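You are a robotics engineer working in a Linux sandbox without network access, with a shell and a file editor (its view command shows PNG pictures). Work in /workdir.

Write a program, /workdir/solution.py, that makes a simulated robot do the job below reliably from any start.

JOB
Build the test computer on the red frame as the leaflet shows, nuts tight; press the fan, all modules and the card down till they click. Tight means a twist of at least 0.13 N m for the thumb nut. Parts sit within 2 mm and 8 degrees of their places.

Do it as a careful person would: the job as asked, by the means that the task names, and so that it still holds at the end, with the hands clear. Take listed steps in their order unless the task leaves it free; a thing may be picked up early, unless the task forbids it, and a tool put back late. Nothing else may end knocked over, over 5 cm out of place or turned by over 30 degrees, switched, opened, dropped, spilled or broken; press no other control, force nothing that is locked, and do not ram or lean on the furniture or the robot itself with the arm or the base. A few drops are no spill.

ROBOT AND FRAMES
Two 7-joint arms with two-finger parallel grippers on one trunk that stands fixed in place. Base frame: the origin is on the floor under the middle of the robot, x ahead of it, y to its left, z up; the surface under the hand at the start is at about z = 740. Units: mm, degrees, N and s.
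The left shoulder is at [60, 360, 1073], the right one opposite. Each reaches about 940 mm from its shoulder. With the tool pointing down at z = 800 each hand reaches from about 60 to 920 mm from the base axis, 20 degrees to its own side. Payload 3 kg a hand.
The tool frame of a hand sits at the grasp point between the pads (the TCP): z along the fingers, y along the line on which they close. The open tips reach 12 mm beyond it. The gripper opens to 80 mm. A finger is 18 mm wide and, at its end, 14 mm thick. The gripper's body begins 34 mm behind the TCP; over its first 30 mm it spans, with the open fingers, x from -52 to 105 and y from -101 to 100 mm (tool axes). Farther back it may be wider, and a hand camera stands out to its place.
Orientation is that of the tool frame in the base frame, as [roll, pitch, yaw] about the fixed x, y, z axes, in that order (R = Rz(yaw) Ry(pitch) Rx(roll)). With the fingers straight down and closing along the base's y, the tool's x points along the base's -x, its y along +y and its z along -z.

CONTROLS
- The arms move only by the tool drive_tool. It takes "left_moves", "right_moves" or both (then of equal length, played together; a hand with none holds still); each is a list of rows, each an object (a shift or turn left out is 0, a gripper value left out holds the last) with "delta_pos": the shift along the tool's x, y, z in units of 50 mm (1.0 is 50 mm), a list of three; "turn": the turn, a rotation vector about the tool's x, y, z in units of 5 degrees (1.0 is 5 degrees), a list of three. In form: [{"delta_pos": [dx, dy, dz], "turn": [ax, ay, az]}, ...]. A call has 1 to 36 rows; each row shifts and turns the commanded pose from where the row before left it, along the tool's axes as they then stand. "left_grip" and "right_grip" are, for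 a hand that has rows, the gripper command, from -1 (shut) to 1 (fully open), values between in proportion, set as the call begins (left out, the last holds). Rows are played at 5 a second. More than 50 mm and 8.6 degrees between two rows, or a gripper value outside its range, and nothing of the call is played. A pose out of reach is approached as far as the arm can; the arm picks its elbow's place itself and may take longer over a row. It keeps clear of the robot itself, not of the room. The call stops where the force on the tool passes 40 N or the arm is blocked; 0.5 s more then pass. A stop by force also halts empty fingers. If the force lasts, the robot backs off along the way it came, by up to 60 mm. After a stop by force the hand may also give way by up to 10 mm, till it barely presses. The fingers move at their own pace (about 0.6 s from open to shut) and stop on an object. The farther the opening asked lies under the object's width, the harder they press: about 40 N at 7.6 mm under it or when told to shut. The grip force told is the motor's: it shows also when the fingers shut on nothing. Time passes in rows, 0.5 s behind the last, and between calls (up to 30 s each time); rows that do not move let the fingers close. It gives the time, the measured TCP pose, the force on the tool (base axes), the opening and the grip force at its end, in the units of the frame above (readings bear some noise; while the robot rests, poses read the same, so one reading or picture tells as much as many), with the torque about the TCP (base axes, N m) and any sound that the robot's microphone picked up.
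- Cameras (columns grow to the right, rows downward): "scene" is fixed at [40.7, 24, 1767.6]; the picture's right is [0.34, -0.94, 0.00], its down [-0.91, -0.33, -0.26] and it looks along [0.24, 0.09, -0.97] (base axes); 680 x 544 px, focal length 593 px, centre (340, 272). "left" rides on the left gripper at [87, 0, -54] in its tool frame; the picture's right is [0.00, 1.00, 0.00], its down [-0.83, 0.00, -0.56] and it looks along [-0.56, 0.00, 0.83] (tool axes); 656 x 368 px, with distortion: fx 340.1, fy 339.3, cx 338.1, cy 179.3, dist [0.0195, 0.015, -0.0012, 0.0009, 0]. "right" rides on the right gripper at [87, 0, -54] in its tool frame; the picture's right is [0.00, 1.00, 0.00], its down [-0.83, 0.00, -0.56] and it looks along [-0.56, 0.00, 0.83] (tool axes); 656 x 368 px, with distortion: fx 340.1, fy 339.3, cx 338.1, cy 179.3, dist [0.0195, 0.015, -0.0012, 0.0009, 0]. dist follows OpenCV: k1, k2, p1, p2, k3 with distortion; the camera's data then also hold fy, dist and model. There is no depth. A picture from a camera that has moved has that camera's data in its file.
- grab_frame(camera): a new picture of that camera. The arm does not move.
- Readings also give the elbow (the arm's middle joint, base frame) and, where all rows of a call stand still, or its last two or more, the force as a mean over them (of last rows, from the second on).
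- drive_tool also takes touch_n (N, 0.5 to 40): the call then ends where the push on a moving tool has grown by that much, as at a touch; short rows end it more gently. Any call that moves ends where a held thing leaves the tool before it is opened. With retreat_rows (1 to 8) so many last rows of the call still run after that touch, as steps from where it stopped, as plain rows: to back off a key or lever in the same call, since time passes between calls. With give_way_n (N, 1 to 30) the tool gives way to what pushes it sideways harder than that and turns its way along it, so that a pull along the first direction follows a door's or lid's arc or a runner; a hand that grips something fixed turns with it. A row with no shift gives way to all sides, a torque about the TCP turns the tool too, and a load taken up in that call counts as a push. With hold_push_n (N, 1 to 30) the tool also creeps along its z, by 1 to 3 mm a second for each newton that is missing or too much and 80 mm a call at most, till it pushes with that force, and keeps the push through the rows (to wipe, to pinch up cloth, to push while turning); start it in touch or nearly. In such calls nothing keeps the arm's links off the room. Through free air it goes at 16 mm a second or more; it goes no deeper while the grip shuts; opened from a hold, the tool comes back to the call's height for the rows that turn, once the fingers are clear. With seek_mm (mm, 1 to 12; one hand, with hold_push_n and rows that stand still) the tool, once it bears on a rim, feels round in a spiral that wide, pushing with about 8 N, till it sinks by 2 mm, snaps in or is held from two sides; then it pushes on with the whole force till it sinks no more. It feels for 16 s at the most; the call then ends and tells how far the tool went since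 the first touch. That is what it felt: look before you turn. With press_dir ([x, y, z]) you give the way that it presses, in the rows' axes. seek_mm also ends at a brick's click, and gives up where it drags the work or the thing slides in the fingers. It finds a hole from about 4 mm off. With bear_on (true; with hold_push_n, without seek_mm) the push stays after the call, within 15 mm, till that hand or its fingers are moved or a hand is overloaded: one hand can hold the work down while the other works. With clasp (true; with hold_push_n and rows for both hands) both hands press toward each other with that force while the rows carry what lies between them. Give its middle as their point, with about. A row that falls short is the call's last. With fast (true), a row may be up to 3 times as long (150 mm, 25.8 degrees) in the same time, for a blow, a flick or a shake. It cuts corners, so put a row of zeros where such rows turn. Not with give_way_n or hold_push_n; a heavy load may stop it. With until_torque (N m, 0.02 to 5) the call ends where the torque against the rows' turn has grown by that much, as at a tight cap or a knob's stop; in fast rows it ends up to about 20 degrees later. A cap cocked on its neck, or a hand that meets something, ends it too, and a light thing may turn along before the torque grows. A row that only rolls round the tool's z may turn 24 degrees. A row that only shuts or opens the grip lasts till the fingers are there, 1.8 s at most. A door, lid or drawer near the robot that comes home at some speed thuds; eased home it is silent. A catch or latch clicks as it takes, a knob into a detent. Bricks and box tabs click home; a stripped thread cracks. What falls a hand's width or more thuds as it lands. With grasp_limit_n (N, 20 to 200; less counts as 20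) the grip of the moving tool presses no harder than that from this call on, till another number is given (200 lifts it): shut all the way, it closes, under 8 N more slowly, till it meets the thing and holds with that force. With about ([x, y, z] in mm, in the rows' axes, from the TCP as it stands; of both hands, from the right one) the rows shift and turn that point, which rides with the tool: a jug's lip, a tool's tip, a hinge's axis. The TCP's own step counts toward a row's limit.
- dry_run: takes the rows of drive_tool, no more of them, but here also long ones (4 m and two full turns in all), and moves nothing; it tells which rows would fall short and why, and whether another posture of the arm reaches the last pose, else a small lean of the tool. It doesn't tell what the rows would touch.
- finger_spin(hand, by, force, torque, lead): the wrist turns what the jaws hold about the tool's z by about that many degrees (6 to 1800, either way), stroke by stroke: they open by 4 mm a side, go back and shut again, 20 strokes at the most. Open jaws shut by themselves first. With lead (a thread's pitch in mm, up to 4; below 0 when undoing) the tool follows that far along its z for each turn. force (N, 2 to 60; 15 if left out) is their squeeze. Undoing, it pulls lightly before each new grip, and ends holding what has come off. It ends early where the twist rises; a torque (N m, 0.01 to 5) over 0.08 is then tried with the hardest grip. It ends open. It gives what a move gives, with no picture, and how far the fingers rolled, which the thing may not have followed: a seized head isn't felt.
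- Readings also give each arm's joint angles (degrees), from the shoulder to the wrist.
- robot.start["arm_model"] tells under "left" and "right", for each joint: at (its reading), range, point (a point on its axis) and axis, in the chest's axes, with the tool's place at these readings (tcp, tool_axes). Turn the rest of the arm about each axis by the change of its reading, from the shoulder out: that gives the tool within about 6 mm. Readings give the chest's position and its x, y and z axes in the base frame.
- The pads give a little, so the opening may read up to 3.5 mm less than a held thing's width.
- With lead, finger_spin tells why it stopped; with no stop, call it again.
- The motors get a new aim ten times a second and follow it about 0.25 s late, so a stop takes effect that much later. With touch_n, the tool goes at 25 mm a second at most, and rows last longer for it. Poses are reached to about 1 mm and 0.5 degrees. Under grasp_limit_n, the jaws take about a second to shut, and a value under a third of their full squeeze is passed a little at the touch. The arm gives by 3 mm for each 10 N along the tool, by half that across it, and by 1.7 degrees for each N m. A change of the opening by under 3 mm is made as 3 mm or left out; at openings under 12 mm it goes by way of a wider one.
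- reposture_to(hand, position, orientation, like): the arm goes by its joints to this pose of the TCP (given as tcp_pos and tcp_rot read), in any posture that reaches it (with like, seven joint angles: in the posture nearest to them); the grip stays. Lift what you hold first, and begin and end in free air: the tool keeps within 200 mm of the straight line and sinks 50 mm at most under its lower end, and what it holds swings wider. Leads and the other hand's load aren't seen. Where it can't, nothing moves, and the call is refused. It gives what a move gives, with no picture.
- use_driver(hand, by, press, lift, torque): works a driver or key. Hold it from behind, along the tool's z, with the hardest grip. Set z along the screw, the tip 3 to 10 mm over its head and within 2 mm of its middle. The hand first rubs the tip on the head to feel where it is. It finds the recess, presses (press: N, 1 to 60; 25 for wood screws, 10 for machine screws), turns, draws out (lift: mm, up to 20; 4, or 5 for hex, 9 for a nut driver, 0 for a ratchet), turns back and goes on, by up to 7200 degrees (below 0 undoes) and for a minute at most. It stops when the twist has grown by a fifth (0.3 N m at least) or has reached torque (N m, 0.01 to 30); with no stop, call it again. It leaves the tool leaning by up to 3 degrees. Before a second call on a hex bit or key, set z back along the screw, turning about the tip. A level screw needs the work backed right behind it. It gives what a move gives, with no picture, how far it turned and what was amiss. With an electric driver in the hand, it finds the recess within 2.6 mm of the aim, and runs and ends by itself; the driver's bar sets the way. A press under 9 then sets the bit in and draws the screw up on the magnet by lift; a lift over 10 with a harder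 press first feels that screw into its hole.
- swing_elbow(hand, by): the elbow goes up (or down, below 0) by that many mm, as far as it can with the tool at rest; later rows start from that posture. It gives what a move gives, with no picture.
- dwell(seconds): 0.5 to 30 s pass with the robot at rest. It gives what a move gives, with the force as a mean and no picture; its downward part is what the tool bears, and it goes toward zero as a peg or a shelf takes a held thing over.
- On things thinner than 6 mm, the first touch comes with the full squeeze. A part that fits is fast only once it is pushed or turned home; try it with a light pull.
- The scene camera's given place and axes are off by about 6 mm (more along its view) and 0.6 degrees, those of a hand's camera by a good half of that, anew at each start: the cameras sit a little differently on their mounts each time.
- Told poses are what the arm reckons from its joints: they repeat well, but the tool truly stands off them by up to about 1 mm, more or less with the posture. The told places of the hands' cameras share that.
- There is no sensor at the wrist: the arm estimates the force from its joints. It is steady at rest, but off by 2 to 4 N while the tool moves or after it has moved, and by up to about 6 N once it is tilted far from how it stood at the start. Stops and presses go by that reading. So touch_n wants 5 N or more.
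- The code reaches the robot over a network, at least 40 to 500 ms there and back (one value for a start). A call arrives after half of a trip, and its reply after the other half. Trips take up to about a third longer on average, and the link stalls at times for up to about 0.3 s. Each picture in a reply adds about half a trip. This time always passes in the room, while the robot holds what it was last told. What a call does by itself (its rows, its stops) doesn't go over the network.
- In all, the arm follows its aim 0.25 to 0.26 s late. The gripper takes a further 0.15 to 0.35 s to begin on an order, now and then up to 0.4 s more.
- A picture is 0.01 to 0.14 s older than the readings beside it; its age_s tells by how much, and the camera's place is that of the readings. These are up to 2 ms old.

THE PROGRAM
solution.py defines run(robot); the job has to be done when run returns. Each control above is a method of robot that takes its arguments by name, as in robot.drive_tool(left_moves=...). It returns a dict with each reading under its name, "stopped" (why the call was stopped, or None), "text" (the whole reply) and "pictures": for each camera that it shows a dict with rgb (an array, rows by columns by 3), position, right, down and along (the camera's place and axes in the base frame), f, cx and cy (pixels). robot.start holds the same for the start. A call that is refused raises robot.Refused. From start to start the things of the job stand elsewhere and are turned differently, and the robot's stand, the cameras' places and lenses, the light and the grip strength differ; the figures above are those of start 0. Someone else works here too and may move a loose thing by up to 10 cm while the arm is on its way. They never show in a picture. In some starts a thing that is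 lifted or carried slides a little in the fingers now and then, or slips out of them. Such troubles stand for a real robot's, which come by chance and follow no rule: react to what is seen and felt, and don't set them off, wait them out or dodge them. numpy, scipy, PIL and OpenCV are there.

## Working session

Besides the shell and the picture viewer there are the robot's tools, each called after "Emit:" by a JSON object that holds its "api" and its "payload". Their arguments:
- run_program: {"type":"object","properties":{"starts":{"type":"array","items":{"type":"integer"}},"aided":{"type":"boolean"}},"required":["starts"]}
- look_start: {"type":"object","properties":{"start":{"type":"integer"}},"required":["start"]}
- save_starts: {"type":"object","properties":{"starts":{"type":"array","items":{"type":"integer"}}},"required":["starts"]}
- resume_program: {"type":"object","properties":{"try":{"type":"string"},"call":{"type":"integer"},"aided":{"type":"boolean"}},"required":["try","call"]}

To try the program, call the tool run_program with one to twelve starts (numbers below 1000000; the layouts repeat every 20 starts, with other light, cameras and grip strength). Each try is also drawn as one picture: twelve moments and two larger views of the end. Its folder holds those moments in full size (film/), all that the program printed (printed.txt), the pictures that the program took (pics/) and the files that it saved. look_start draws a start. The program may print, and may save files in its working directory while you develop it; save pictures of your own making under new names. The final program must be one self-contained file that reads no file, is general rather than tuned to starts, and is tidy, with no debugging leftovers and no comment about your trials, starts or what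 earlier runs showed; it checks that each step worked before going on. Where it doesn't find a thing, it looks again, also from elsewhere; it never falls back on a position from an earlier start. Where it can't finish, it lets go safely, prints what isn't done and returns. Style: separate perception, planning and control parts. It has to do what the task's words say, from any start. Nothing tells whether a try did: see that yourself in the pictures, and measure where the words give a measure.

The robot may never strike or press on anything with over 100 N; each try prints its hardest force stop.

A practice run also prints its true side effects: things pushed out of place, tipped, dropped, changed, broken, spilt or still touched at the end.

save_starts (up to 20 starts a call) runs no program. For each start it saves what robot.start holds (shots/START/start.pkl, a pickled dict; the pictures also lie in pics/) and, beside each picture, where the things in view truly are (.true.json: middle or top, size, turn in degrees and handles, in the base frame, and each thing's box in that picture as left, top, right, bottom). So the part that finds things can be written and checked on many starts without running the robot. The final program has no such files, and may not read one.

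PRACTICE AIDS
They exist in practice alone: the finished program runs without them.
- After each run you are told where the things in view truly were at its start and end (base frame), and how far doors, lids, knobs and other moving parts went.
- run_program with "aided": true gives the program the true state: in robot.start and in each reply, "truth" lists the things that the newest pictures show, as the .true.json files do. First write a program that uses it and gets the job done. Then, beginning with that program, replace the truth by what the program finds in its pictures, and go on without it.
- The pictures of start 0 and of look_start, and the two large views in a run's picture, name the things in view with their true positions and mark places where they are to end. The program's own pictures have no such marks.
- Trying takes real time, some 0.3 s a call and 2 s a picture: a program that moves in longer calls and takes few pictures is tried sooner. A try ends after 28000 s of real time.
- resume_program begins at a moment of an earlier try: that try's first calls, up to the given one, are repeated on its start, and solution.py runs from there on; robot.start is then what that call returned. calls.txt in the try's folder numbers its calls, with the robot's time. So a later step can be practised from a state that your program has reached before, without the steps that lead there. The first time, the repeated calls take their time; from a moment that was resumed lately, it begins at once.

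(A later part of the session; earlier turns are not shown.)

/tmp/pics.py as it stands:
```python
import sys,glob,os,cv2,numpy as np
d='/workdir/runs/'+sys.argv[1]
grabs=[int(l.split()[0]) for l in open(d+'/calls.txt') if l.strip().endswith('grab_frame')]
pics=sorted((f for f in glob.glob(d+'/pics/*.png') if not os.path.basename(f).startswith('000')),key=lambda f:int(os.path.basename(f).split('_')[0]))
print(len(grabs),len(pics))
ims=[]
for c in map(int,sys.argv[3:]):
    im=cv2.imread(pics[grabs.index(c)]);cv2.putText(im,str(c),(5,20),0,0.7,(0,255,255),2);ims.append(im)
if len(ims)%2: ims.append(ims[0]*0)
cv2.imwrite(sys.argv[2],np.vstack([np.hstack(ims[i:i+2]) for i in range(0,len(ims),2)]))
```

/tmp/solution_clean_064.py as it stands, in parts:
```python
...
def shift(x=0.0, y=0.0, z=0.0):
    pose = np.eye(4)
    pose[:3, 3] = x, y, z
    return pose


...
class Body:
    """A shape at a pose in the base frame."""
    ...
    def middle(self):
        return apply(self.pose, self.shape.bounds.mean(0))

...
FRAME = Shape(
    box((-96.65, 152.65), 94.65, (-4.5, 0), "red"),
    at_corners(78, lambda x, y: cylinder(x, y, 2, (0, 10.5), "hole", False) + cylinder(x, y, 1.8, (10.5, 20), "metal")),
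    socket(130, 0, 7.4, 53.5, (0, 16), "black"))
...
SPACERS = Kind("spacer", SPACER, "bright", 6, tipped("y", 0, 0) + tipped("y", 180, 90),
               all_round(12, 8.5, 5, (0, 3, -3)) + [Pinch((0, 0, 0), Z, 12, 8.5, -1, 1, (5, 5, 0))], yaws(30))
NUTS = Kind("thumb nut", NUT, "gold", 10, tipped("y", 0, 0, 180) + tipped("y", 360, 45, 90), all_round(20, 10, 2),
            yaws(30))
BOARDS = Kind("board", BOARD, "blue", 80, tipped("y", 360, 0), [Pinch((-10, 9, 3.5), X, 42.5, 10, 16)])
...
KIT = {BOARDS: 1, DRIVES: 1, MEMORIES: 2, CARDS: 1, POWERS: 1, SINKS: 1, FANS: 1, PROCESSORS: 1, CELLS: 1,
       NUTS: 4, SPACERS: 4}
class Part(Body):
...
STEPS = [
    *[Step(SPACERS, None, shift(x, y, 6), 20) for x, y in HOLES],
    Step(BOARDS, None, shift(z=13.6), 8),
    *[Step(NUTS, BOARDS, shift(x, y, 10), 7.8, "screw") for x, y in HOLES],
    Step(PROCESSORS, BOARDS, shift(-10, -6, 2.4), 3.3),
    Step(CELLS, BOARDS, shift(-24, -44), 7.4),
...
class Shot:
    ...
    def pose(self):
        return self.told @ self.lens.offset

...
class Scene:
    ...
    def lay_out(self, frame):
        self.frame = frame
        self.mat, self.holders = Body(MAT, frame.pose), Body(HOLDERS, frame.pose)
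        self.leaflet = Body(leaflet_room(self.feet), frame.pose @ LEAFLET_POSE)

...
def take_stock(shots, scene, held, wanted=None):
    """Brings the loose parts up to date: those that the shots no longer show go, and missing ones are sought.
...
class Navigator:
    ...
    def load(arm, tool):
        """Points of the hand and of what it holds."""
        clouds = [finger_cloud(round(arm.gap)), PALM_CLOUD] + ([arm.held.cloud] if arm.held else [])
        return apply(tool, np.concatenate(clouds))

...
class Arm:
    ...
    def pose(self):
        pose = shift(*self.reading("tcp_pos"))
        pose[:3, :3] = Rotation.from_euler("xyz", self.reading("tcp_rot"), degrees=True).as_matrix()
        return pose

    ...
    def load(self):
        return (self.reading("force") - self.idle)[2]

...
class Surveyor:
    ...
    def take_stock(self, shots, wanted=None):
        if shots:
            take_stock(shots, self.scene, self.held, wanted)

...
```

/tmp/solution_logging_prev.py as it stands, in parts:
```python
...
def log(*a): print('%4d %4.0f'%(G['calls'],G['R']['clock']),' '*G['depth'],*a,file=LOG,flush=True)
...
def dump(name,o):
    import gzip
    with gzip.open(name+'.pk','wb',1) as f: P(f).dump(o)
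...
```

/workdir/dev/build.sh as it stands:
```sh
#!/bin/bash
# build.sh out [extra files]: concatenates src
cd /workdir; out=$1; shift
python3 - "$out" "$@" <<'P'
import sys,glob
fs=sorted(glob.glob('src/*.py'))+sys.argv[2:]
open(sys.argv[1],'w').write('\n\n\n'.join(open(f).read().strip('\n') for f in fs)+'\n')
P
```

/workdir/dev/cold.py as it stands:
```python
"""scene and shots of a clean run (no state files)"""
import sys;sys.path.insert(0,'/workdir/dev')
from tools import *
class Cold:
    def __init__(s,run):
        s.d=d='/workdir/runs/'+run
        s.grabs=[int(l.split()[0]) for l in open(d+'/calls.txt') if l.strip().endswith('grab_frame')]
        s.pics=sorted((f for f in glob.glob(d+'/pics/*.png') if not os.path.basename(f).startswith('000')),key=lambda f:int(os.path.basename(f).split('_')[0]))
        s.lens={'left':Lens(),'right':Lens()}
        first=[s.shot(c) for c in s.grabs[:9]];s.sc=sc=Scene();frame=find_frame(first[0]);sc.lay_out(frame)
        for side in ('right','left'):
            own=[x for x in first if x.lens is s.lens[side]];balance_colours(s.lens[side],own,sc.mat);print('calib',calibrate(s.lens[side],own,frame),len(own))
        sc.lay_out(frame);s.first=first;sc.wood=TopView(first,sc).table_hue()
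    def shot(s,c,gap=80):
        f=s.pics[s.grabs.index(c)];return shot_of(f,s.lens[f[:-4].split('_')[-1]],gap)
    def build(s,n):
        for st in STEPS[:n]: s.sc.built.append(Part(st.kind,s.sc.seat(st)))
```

```bash
cd /workdir; cp -r src /tmp/src_adopt; for f in 35_finding 75_fitting 80_job; do cp /tmp/src_064/$f.py src/; done; dev/build.sh /tmp/solution_nutfix.py; diff /tmp/solution_clean_064.py /tmp/solution_nutfix.py
cat > /tmp/t_l.py <<'EOF'
import sys,re;sys.path.insert(0,'/workdir/dev')
from cold import *
C=pickle.load(open('/tmp/c624.pk','rb'));sc=C.sc;A=load('063_start616/state03')[3]
built,sc.built=sc.built,[];take_stock(C.first,sc,[]);sc.loose=[p for p in sc.loose if p.kind not in (SPACERS,BOARDS)];sc.built=built
print([(p.middle.round(),round(p.tilt)) for p in sc.loose if p.kind is NUTS],len(sc.loose),len(sc.built))
def plain(b): return (b.kind.name if hasattr(b,'kind') else None,b.pose)
D=dict(mat=sc.mat.pose,frame=sc.frame.pose,built=[plain(b) for b in sc.built],loose=[plain(b) for b in sc.loose],wood=sc.wood,feet=sc.feet,lens=[C.lens[k].__dict__ for k in('right','left')],mount=[a[1] for a in A])
pickle.dump(D,open('/workdir/dev/r626/cold624.pk','wb'))
EOF
dev/py /tmp/t_l.py
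cat > /tmp/x624.py <<EOF
def _survey(s):
    D=pickle.load(open('/workdir/dev/r626/cold624.pk','rb'));sc=s.scene;K={k.name:k for k in KIT}
    sc.feet=D['feet'];sc.wood=D['wood'];sc.lay_out(Body(FRAME,D['mat']));sc.frame.pose=D['frame']
    sc.built=[Part(K[n],p) for n,p in D['built']];sc.loose=[Part(K[n],p) for n,p in D['loose']]
    for a,l,m in zip(s.arms,D['lens'],D['mount']): a.lens.__dict__.update(l);a.mount=m;a.parked=abs(a.pose[1,3])>550
    G['first'],G['calls']=5,171;G['step']=STEPS[5]
    sc.loose=[p for p in sc.loose if not(p.kind is NUTS and p.middle[0]>680)]+[Part(NUTS,shift(707,92,749.7))]
Surveyor.survey=_survey
_call=Arm.call
class Over(BaseException): pass
def _c(s,*a,**k):
    if time.time()-G['t0']>1050: raise Over
    return _call(s,*a,**k)
Arm.call=_c
_run=run
def run(robot):
    try: _run(robot)
    except Over: log('out of time')
EOF
dev/mk DUMP=0 LAST=5 RESUME=dev/r626/state.pk EXTRA=/tmp/x624.py
```

```text
431a432,434
> RING = np.array([yaw[:3, 0] for yaw in yaws(30)])
> 
> 
1363c1366
<     ring, votes = np.array([turn("z", angle)[:3, 0] for angle in range(0, 360, 30)]), 0
---
>     votes = 0
1366c1369
<         hub, rim = (apply(fan.pose, radius * ring + 15 * (facing > 0) * Z) for radius in (4, 23))
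---
>         hub, rim = (apply(fan.pose, radius * RING + 15 * (facing > 0) * Z) for radius in (4, 23))
1415a1419,1433
> def bore_shows(nut, shot):
>     """How much darker a shot is at the upper mouth of a standing nut's bore than round it, up to 1."""
>     mouth = (5 if nut.tilt < 90 else -10) * Z
>     bore, rim = (np.median(shot.colours(shot.project(apply(nut.pose, mouth + radius * RING))[None])[..., 0])
>                  for radius in (0.8, 3.6))
>     return max(1 - bore / (rim + 0.01), 0)
> 
> 
> def right_way_up(nut, shot, scene, others):
>     """A standing nut's pose, turned over if the shot shows its bore where it would be then."""
>     fitted = [best_guess([guess], [shot], others, 6) for guess in guesses_at(NUTS, nut.middle, shot.eye, scene)[:2]]
>     best = max(fitted, key=lambda entry: entry[0] + bore_shows(entry[1], shot))[1]
>     return best.pose if abs(best.tilt - nut.tilt) > 90 and bore_shows(best, shot) > bore_shows(nut, shot) + 0.2 else nut.pose
> 
> 
1434a1453,1454
>         if part.kind is NUTS and abs(part.tilt - 90) > 78:
>             part.pose = right_way_up(part, shot, scene, others)
[(array([374.,  90., 747.]), 0), (array([709.,  55., 747.]), 0), (array([449.,  38., 759.]), 2), (array([583., 383., 758.]), 90)] 13 5
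```

Emit:
{"api": "resume_program", "payload": {"try": "064_start624", "call": 170}}

```text
start 624: the program ran to its end; ended at 498 s after 54 calls; force stops 0; side effects: none; picture: runs/066_start624/film.png
truly, at the start (base frame, mm): nylon spacer middle [447.0, 410.0, 754.0], turned 28.0 degrees; nylon spacer middle [459.0, 128.0, 754.0], turned -168.0 degrees; nylon spacer middle [430.0, 157.0, 754.0], turned -119.0 degrees; nylon spacer middle [693.0, 283.0, 754.0], turned -137.0 degrees; blue main board middle [696.0, 480.0, 765.0], turned 89.0 degrees; processor middle [441.0, 460.0, 757.0], turned -85.0 degrees; alloy heat sink middle [375.0, 374.0, 762.0], turned -23.0 degrees; test drive middle [616.0, -132.0, 783.0], turned -90.0 degrees; clock cell middle [566.0, -175.0, 758.0], turned 0.0 degrees; thumb nut middle [583.0, 382.0, 757.0], turned 26.0 degrees; thumb nut middle [448.0, 37.0, 755.0], turned 167.0 degrees; thumb nut middle [708.0, 55.0, 747.0], turned -75.0 degrees; thumb nut middle [373.0, 90.0, 747.0], turned 67.0 degrees; cooler fan middle [512.0, -214.0, 753.0], turned 14.0 degrees; green memory module middle [611.0, -30.0, 764.0], turned 0.0 degrees; green memory module middle [611.0, -76.0, 764.0], turned 0.0 degrees
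truly, at the end (base frame, mm): nylon spacer middle [497.0, 256.0, 764.0], turned 33.0 degrees; nylon spacer middle [497.0, 100.0, 764.0], turned -112.0 degrees; nylon spacer middle [653.0, 256.0, 764.0], turned -127.0 degrees; blue main board middle [576.0, 178.0, 785.0], turned -90.0 degrees; processor middle [441.0, 460.0, 757.0], turned -85.0 degrees; alloy heat sink middle [375.0, 374.0, 762.0], turned -23.0 degrees; test drive middle [616.0, -132.0, 783.0], turned -90.0 degrees; clock cell middle [566.0, -175.0, 758.0], turned 0.0 degrees; thumb nut middle [583.0, 382.0, 757.0], turned 26.0 degrees; thumb nut middle [653.0, 257.0, 779.0], turned 171.0 degrees; thumb nut middle [708.0, 91.0, 747.0], turned 90.0 degrees; thumb nut middle [373.0, 90.0, 747.0], turned 67.0 degrees; cooler fan middle [512.0, -214.0, 753.0], turned 14.0 degrees; green memory module middle [611.0, -30.0, 764.0], turned 0.0 degrees; green memory module middle [611.0, -76.0, 764.0], turned 0.0 degrees; power module middle [423.0, -88.0, 768.0], turned -90.0 degrees
```

```bash
cd /workdir; cp /tmp/solution_nutfix.py solution.py; cut -c1-170 runs/066_start624/log.txt | head -32; cat > /tmp/ends.py <<'EOF'
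import cv2,numpy as np
ims=[]
for n in (625,627,628,629,630,631,632,633,634,635):
    im=cv2.imread('/workdir/runs/064_start%d/film.png'%n)[600:,70:570]
    im=cv2.resize(im[90:350,60:460],None,fx=1.25,fy=1.25,interpolation=cv2.INTER_CUBIC);cv2.putText(im,str(n),(5,22),0,0.8,(0,255,255),2);ims.append(im)
ims+=[ims[0]*0]*2
cv2.imwrite('/tmp/m1.png',np.vstack([np.hstack(ims[i:i+3]) for i in range(0,12,3)]))
EOF
python3 /tmp/ends.py; for n in 625 627 628 629 630 631 632 633 634 635; do echo $n $(wc -c < runs/064_start$n/printed.txt) $(grep -c finger_spin runs/064_start$n/calls.txt); done
python3 -c "
import importlib.util as u;s=u.spec_from_file_location('s','/workdir/solution.py');m=u.module_from_spec(s);s.loader.exec_module(m);print('imports',m.run)"; rm -rf __pycache__; grep -c "pickle\|open(\|log(\"" solution.py; tail -3 solution.py
```

```text
 171  340  === step 5 thumb nut real 276
 171  340   take nut [707.   92.  747.2] t0 left cost 1.5 lean 0 open 33  
 174  346   reloc nut 0.65 [  1.2  -1.9  -5.   -0.  180.    0. ] t180 
 174  346   take nut [449.   37.7 758.9] t1 left cost 0.1 lean 1 open 33  
 178  356   reloc nut 0.82 [-0.2 -0.8 -3.7 -0.4  1.7  0. ] t0 
 180  360   reloc nut 0.60 [-0.1  0.1  0.   0.   0.   0. ] t0 
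 183  366   closed gap 17.8 [-0.1  0.2  0.1] F [0.8 0.5 2.2]
 188  373   held 0.70 [-0.4 -0.4 -0.3 -0.1 -0.1 -0. ] [-0.3 -0.4  9.8]  
 188  373   base board 0.72 [ 1.7 -0.   0.3 -0. ] total [ 1.7 -0.   0.3 -0. ]
 190  377   held 0.70 [ 0.3 -0.1 -0.2 -0.   0.1 -0. ] [ 0.  -0.5  9.6]  
 190  377   base board 0.59 [-0.4 -0.2  0.2  0.1] total [ 1.3 -0.2  0.5  0. ]
 192  382   touch_down 1 left 10.6 (0.2 -0.3|-0.0 0.1 -0.09)  -> left 3.8 (-0.2 -0.1|-0.3 -0.0 -0.09) F[-0.7  0.   2.6] gap 17.8
 196  392   stroke True [654.5 255.6 797.7 177.9 -27.2   0.2] F[ 1.5 -1.4  3.1] gap 17.8 [-0.1, 0.01, 0.05]
 200  404   stroke True [ 653.8  256.1  796.7 -175.8   38.2    0.1] F[-3.4  1.   2. ] gap 17.8 [-0.15, -0.23, 0.1]
 203  414   stroke True [ 654.4  255.8  797.  -175.5   39.5    0.1] F[ 0.  -1.2  3. ] gap 17.8 [0.13, -0.12, 0.02]
 206  424   stroke True [655.2 255.6 797.  175.3 -39.8   0.6] F[ 0.9 -2.8  1.6] gap 17.8 [0.11, -0.19, 0.03]
 209  434   stroke True [ 654.1  255.9  795.  -175.4   39.     0.2] F[-2.7  4.4  1.9] gap 18.9 [-0.15, -0.1, -0.04]
 214  447   stroke True [ 654.4  255.7  795.5 -175.3   40.3    0.1] F[-2.1  1.1  2.2] gap 17.8 [0.06, -0.38, -0.03]
 218  458   stroke True [ 654.   256.1  794.1 -175.5   39.7   -0.3] F[-0.3  2.2  0.2] gap 17.8 [-0.05, -0.15, 0.08]
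 220  489   ! finger_spin ['fingers rolled: 249.0', 'strokes: 4', 'stopped: the twist at the wrist rose to the torque asked for']
 223  492   base board 0.65 [-1.1  0.3 -0.2  0.1] total [0.2 0.2 0.3 0.2]
 223  492   sits True 0.64 [-0.4 -0.  -0.1] t0.7 
 225  498  END real 540
625 0 4
627 0 4
628 0 4
629 0 4
630 0 4
631 0 4
632 0 4
633 0 4
634 0 4
635 0 4
imports <function run at 0x7fae33a7ac00>
0

def run(robot):
    Builder(robot).build()
```

View /tmp/m1.png

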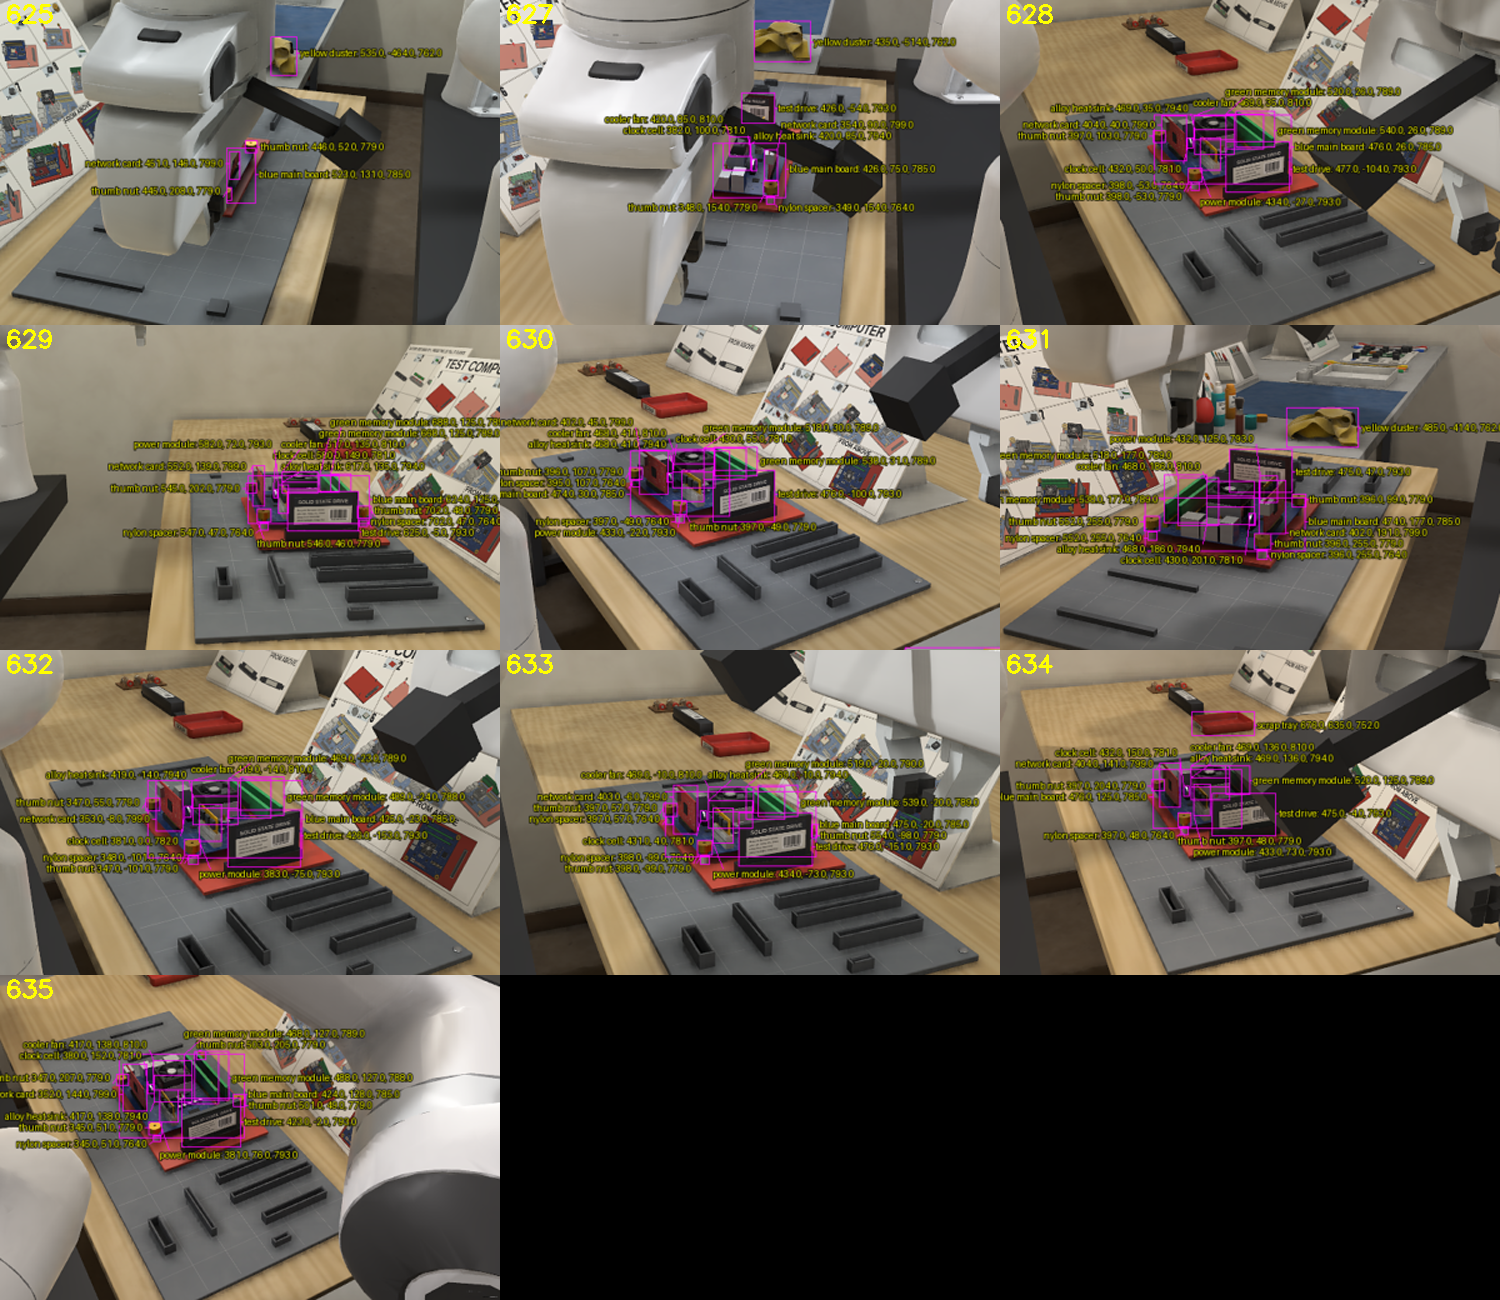

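```bash
cd /workdir; for n in 625 627; do G=$(awk '$4=="grab_frame"{print $1}' runs/064_start$n/calls.txt | tail -4 | tr '\n' ' '); python3 /tmp/pics.py 064_start$n /tmp/e$n.png $G; done; python3 - <<'EOF'
import cv2,numpy as np
cv2.imwrite('/tmp/m1.png',np.vstack([cv2.imread('/tmp/e%d.png'%n) for n in (625,627)]))
for n in range(624,636):
    L=[l.split() for l in open('/workdir/runs/064_start%d/calls.txt'%n) if l[0].isdigit()]
    k=[x[3][0] for x in L];s=''.join(k)
    hits=[int(L[i][0]) for i in range(30,len(L)-4) if s[i:i+3]=='grg' and float(L[i+3][1])-float(L[i+2][1])>8]
    print(n,hits[:8])
EOF
cmp solution.py /tmp/solution_nutfix.py && echo same
```

```text
125 125
120 120
624 []
625 [568]
626 [558, 562, 568, 581, 585, 591, 598, 610]
627 []
628 []
629 []
630 []
631 [448, 678]
632 []
633 [99]
634 []
635 [388, 693]
same
```

View /tmp/m1.png

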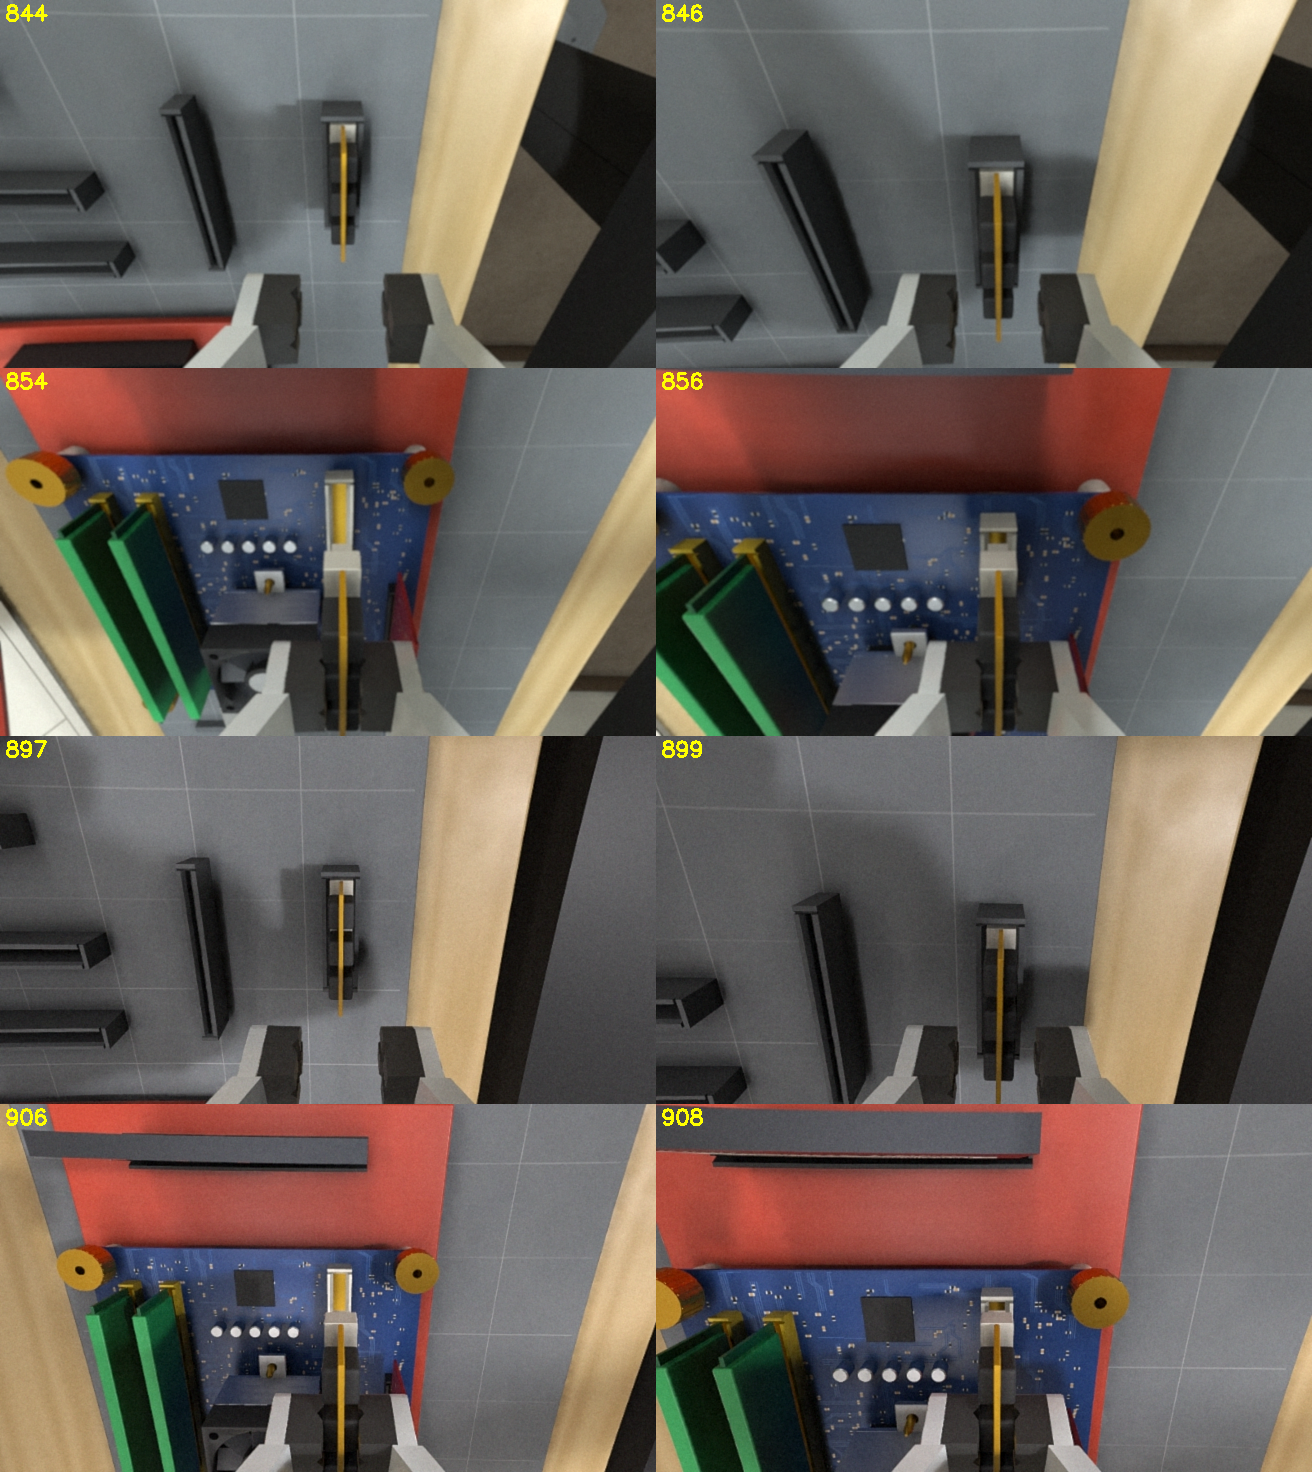

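```bash
cd /workdir; i=0; for p in "625 568" "631 448" "631 678" "633 99" "635 388" "635 693"; do set -- $p; G=$(awk -v c=$2 '$4=="grab_frame" && $1<=c {print $1}' runs/064_start$1/calls.txt | tail -2 | tr '\n' ' '); echo $p: $G $(awk -v c=$2 '$1>=c-14 && $1<=c {printf "%s ", substr($4,1,2)}' runs/064_start$1/calls.txt); python3 /tmp/pics.py 064_start$1 /tmp/f$i.png $G >/dev/null; i=$((i+1)); done; python3 -c "
import cv2,numpy as np
cv2.imwrite('/tmp/m1.png',cv2.resize(np.vstack([cv2.imread('/tmp/f%d.png'%i) for i in range(6)]),None,fx=0.8,fy=0.8,interpolation=cv2.INTER_AREA))"
```

```text
625 568: 560 568 dr dr re dr gr dr gr dr dr dr dr dr re dr gr
631 448: 440 448 gr dr re dr gr dr gr dr dr dr dr dr re dr gr
631 678: 673 678 dr dr dr gr dr re dr gr dr gr dr dr dr dr gr
633 99: 97 99 dr gr dr re dr gr re gr re gr re re gr re gr
635 388: 379 388 dr re dr gr dr gr dr dr dr dr dr dr re dr gr
635 693: 685 693 gr dr re dr gr dr gr dr dr dr dr dr re dr gr
```

View /tmp/m1.png

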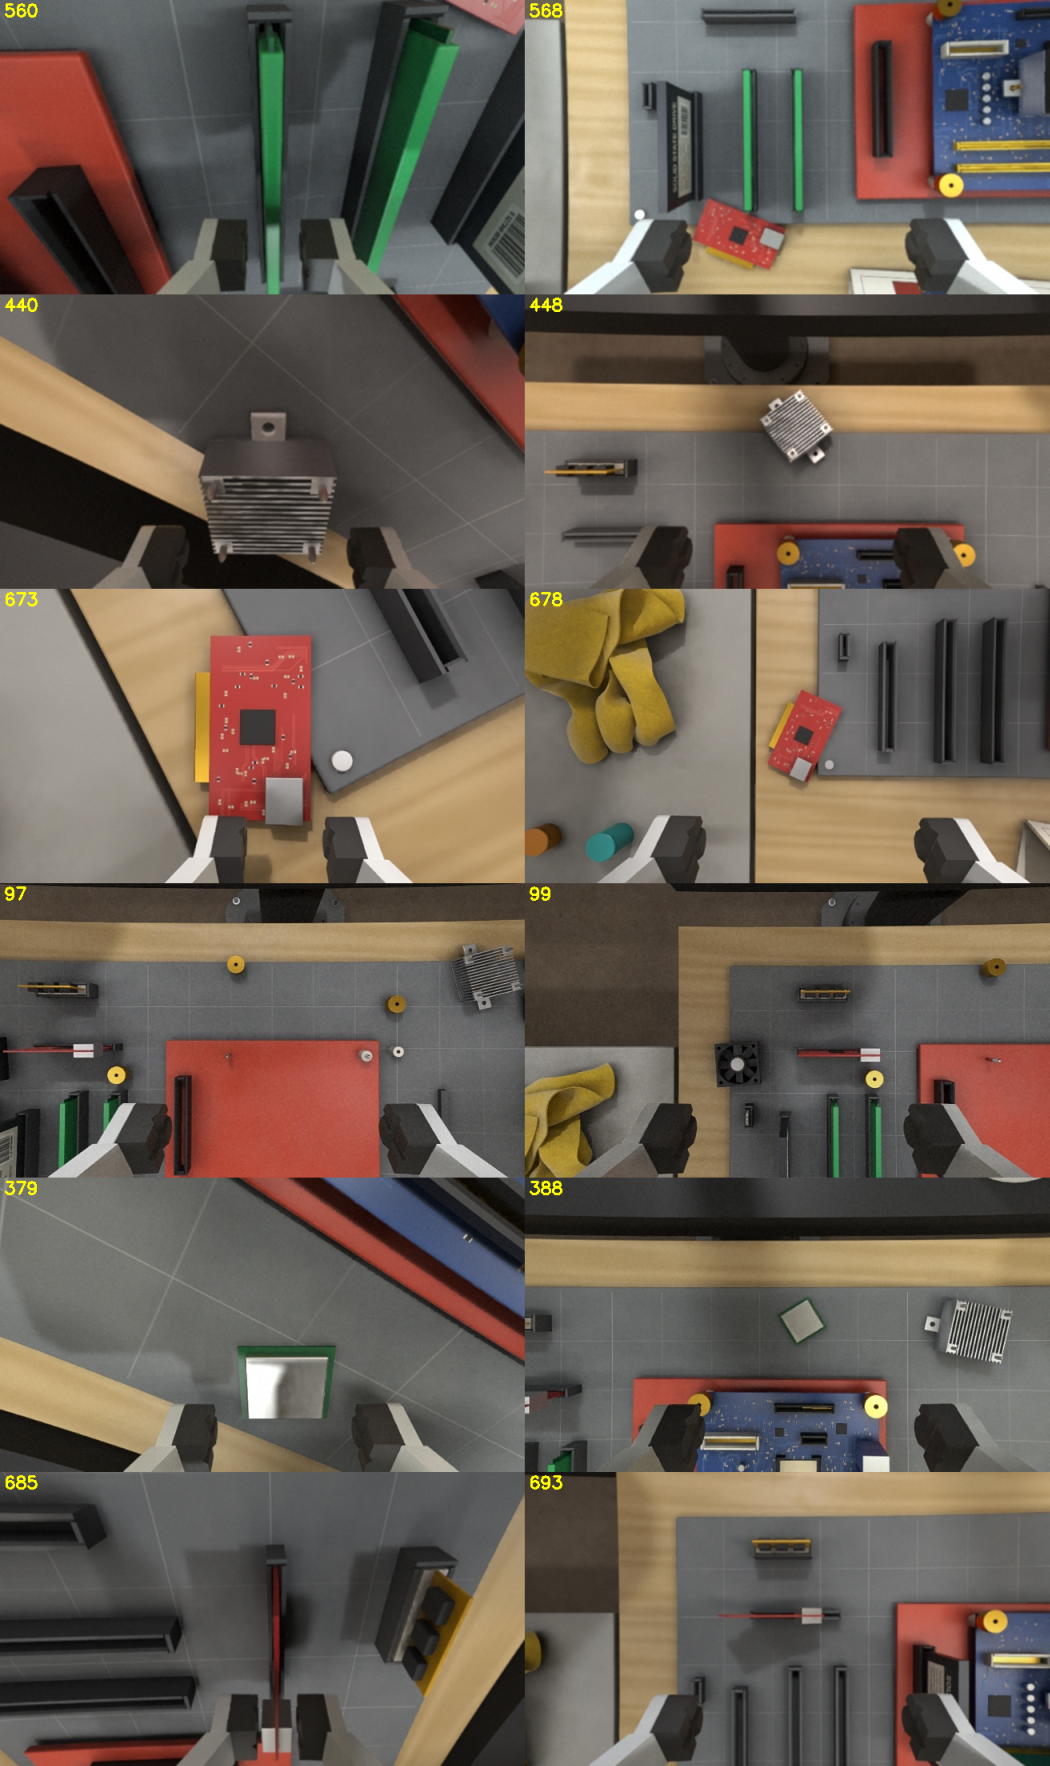

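```bash
cd /workdir && cmp solution.py /tmp/solution_nutfix.py && echo same; python3 -c "import solution; print(callable(solution.run))"; wc -l solution.py; grep -nE "open\(|truth|pickle|np\.load|imread|imwrite" solution.py | head
```

```text
same
True
3209 solution.py
```

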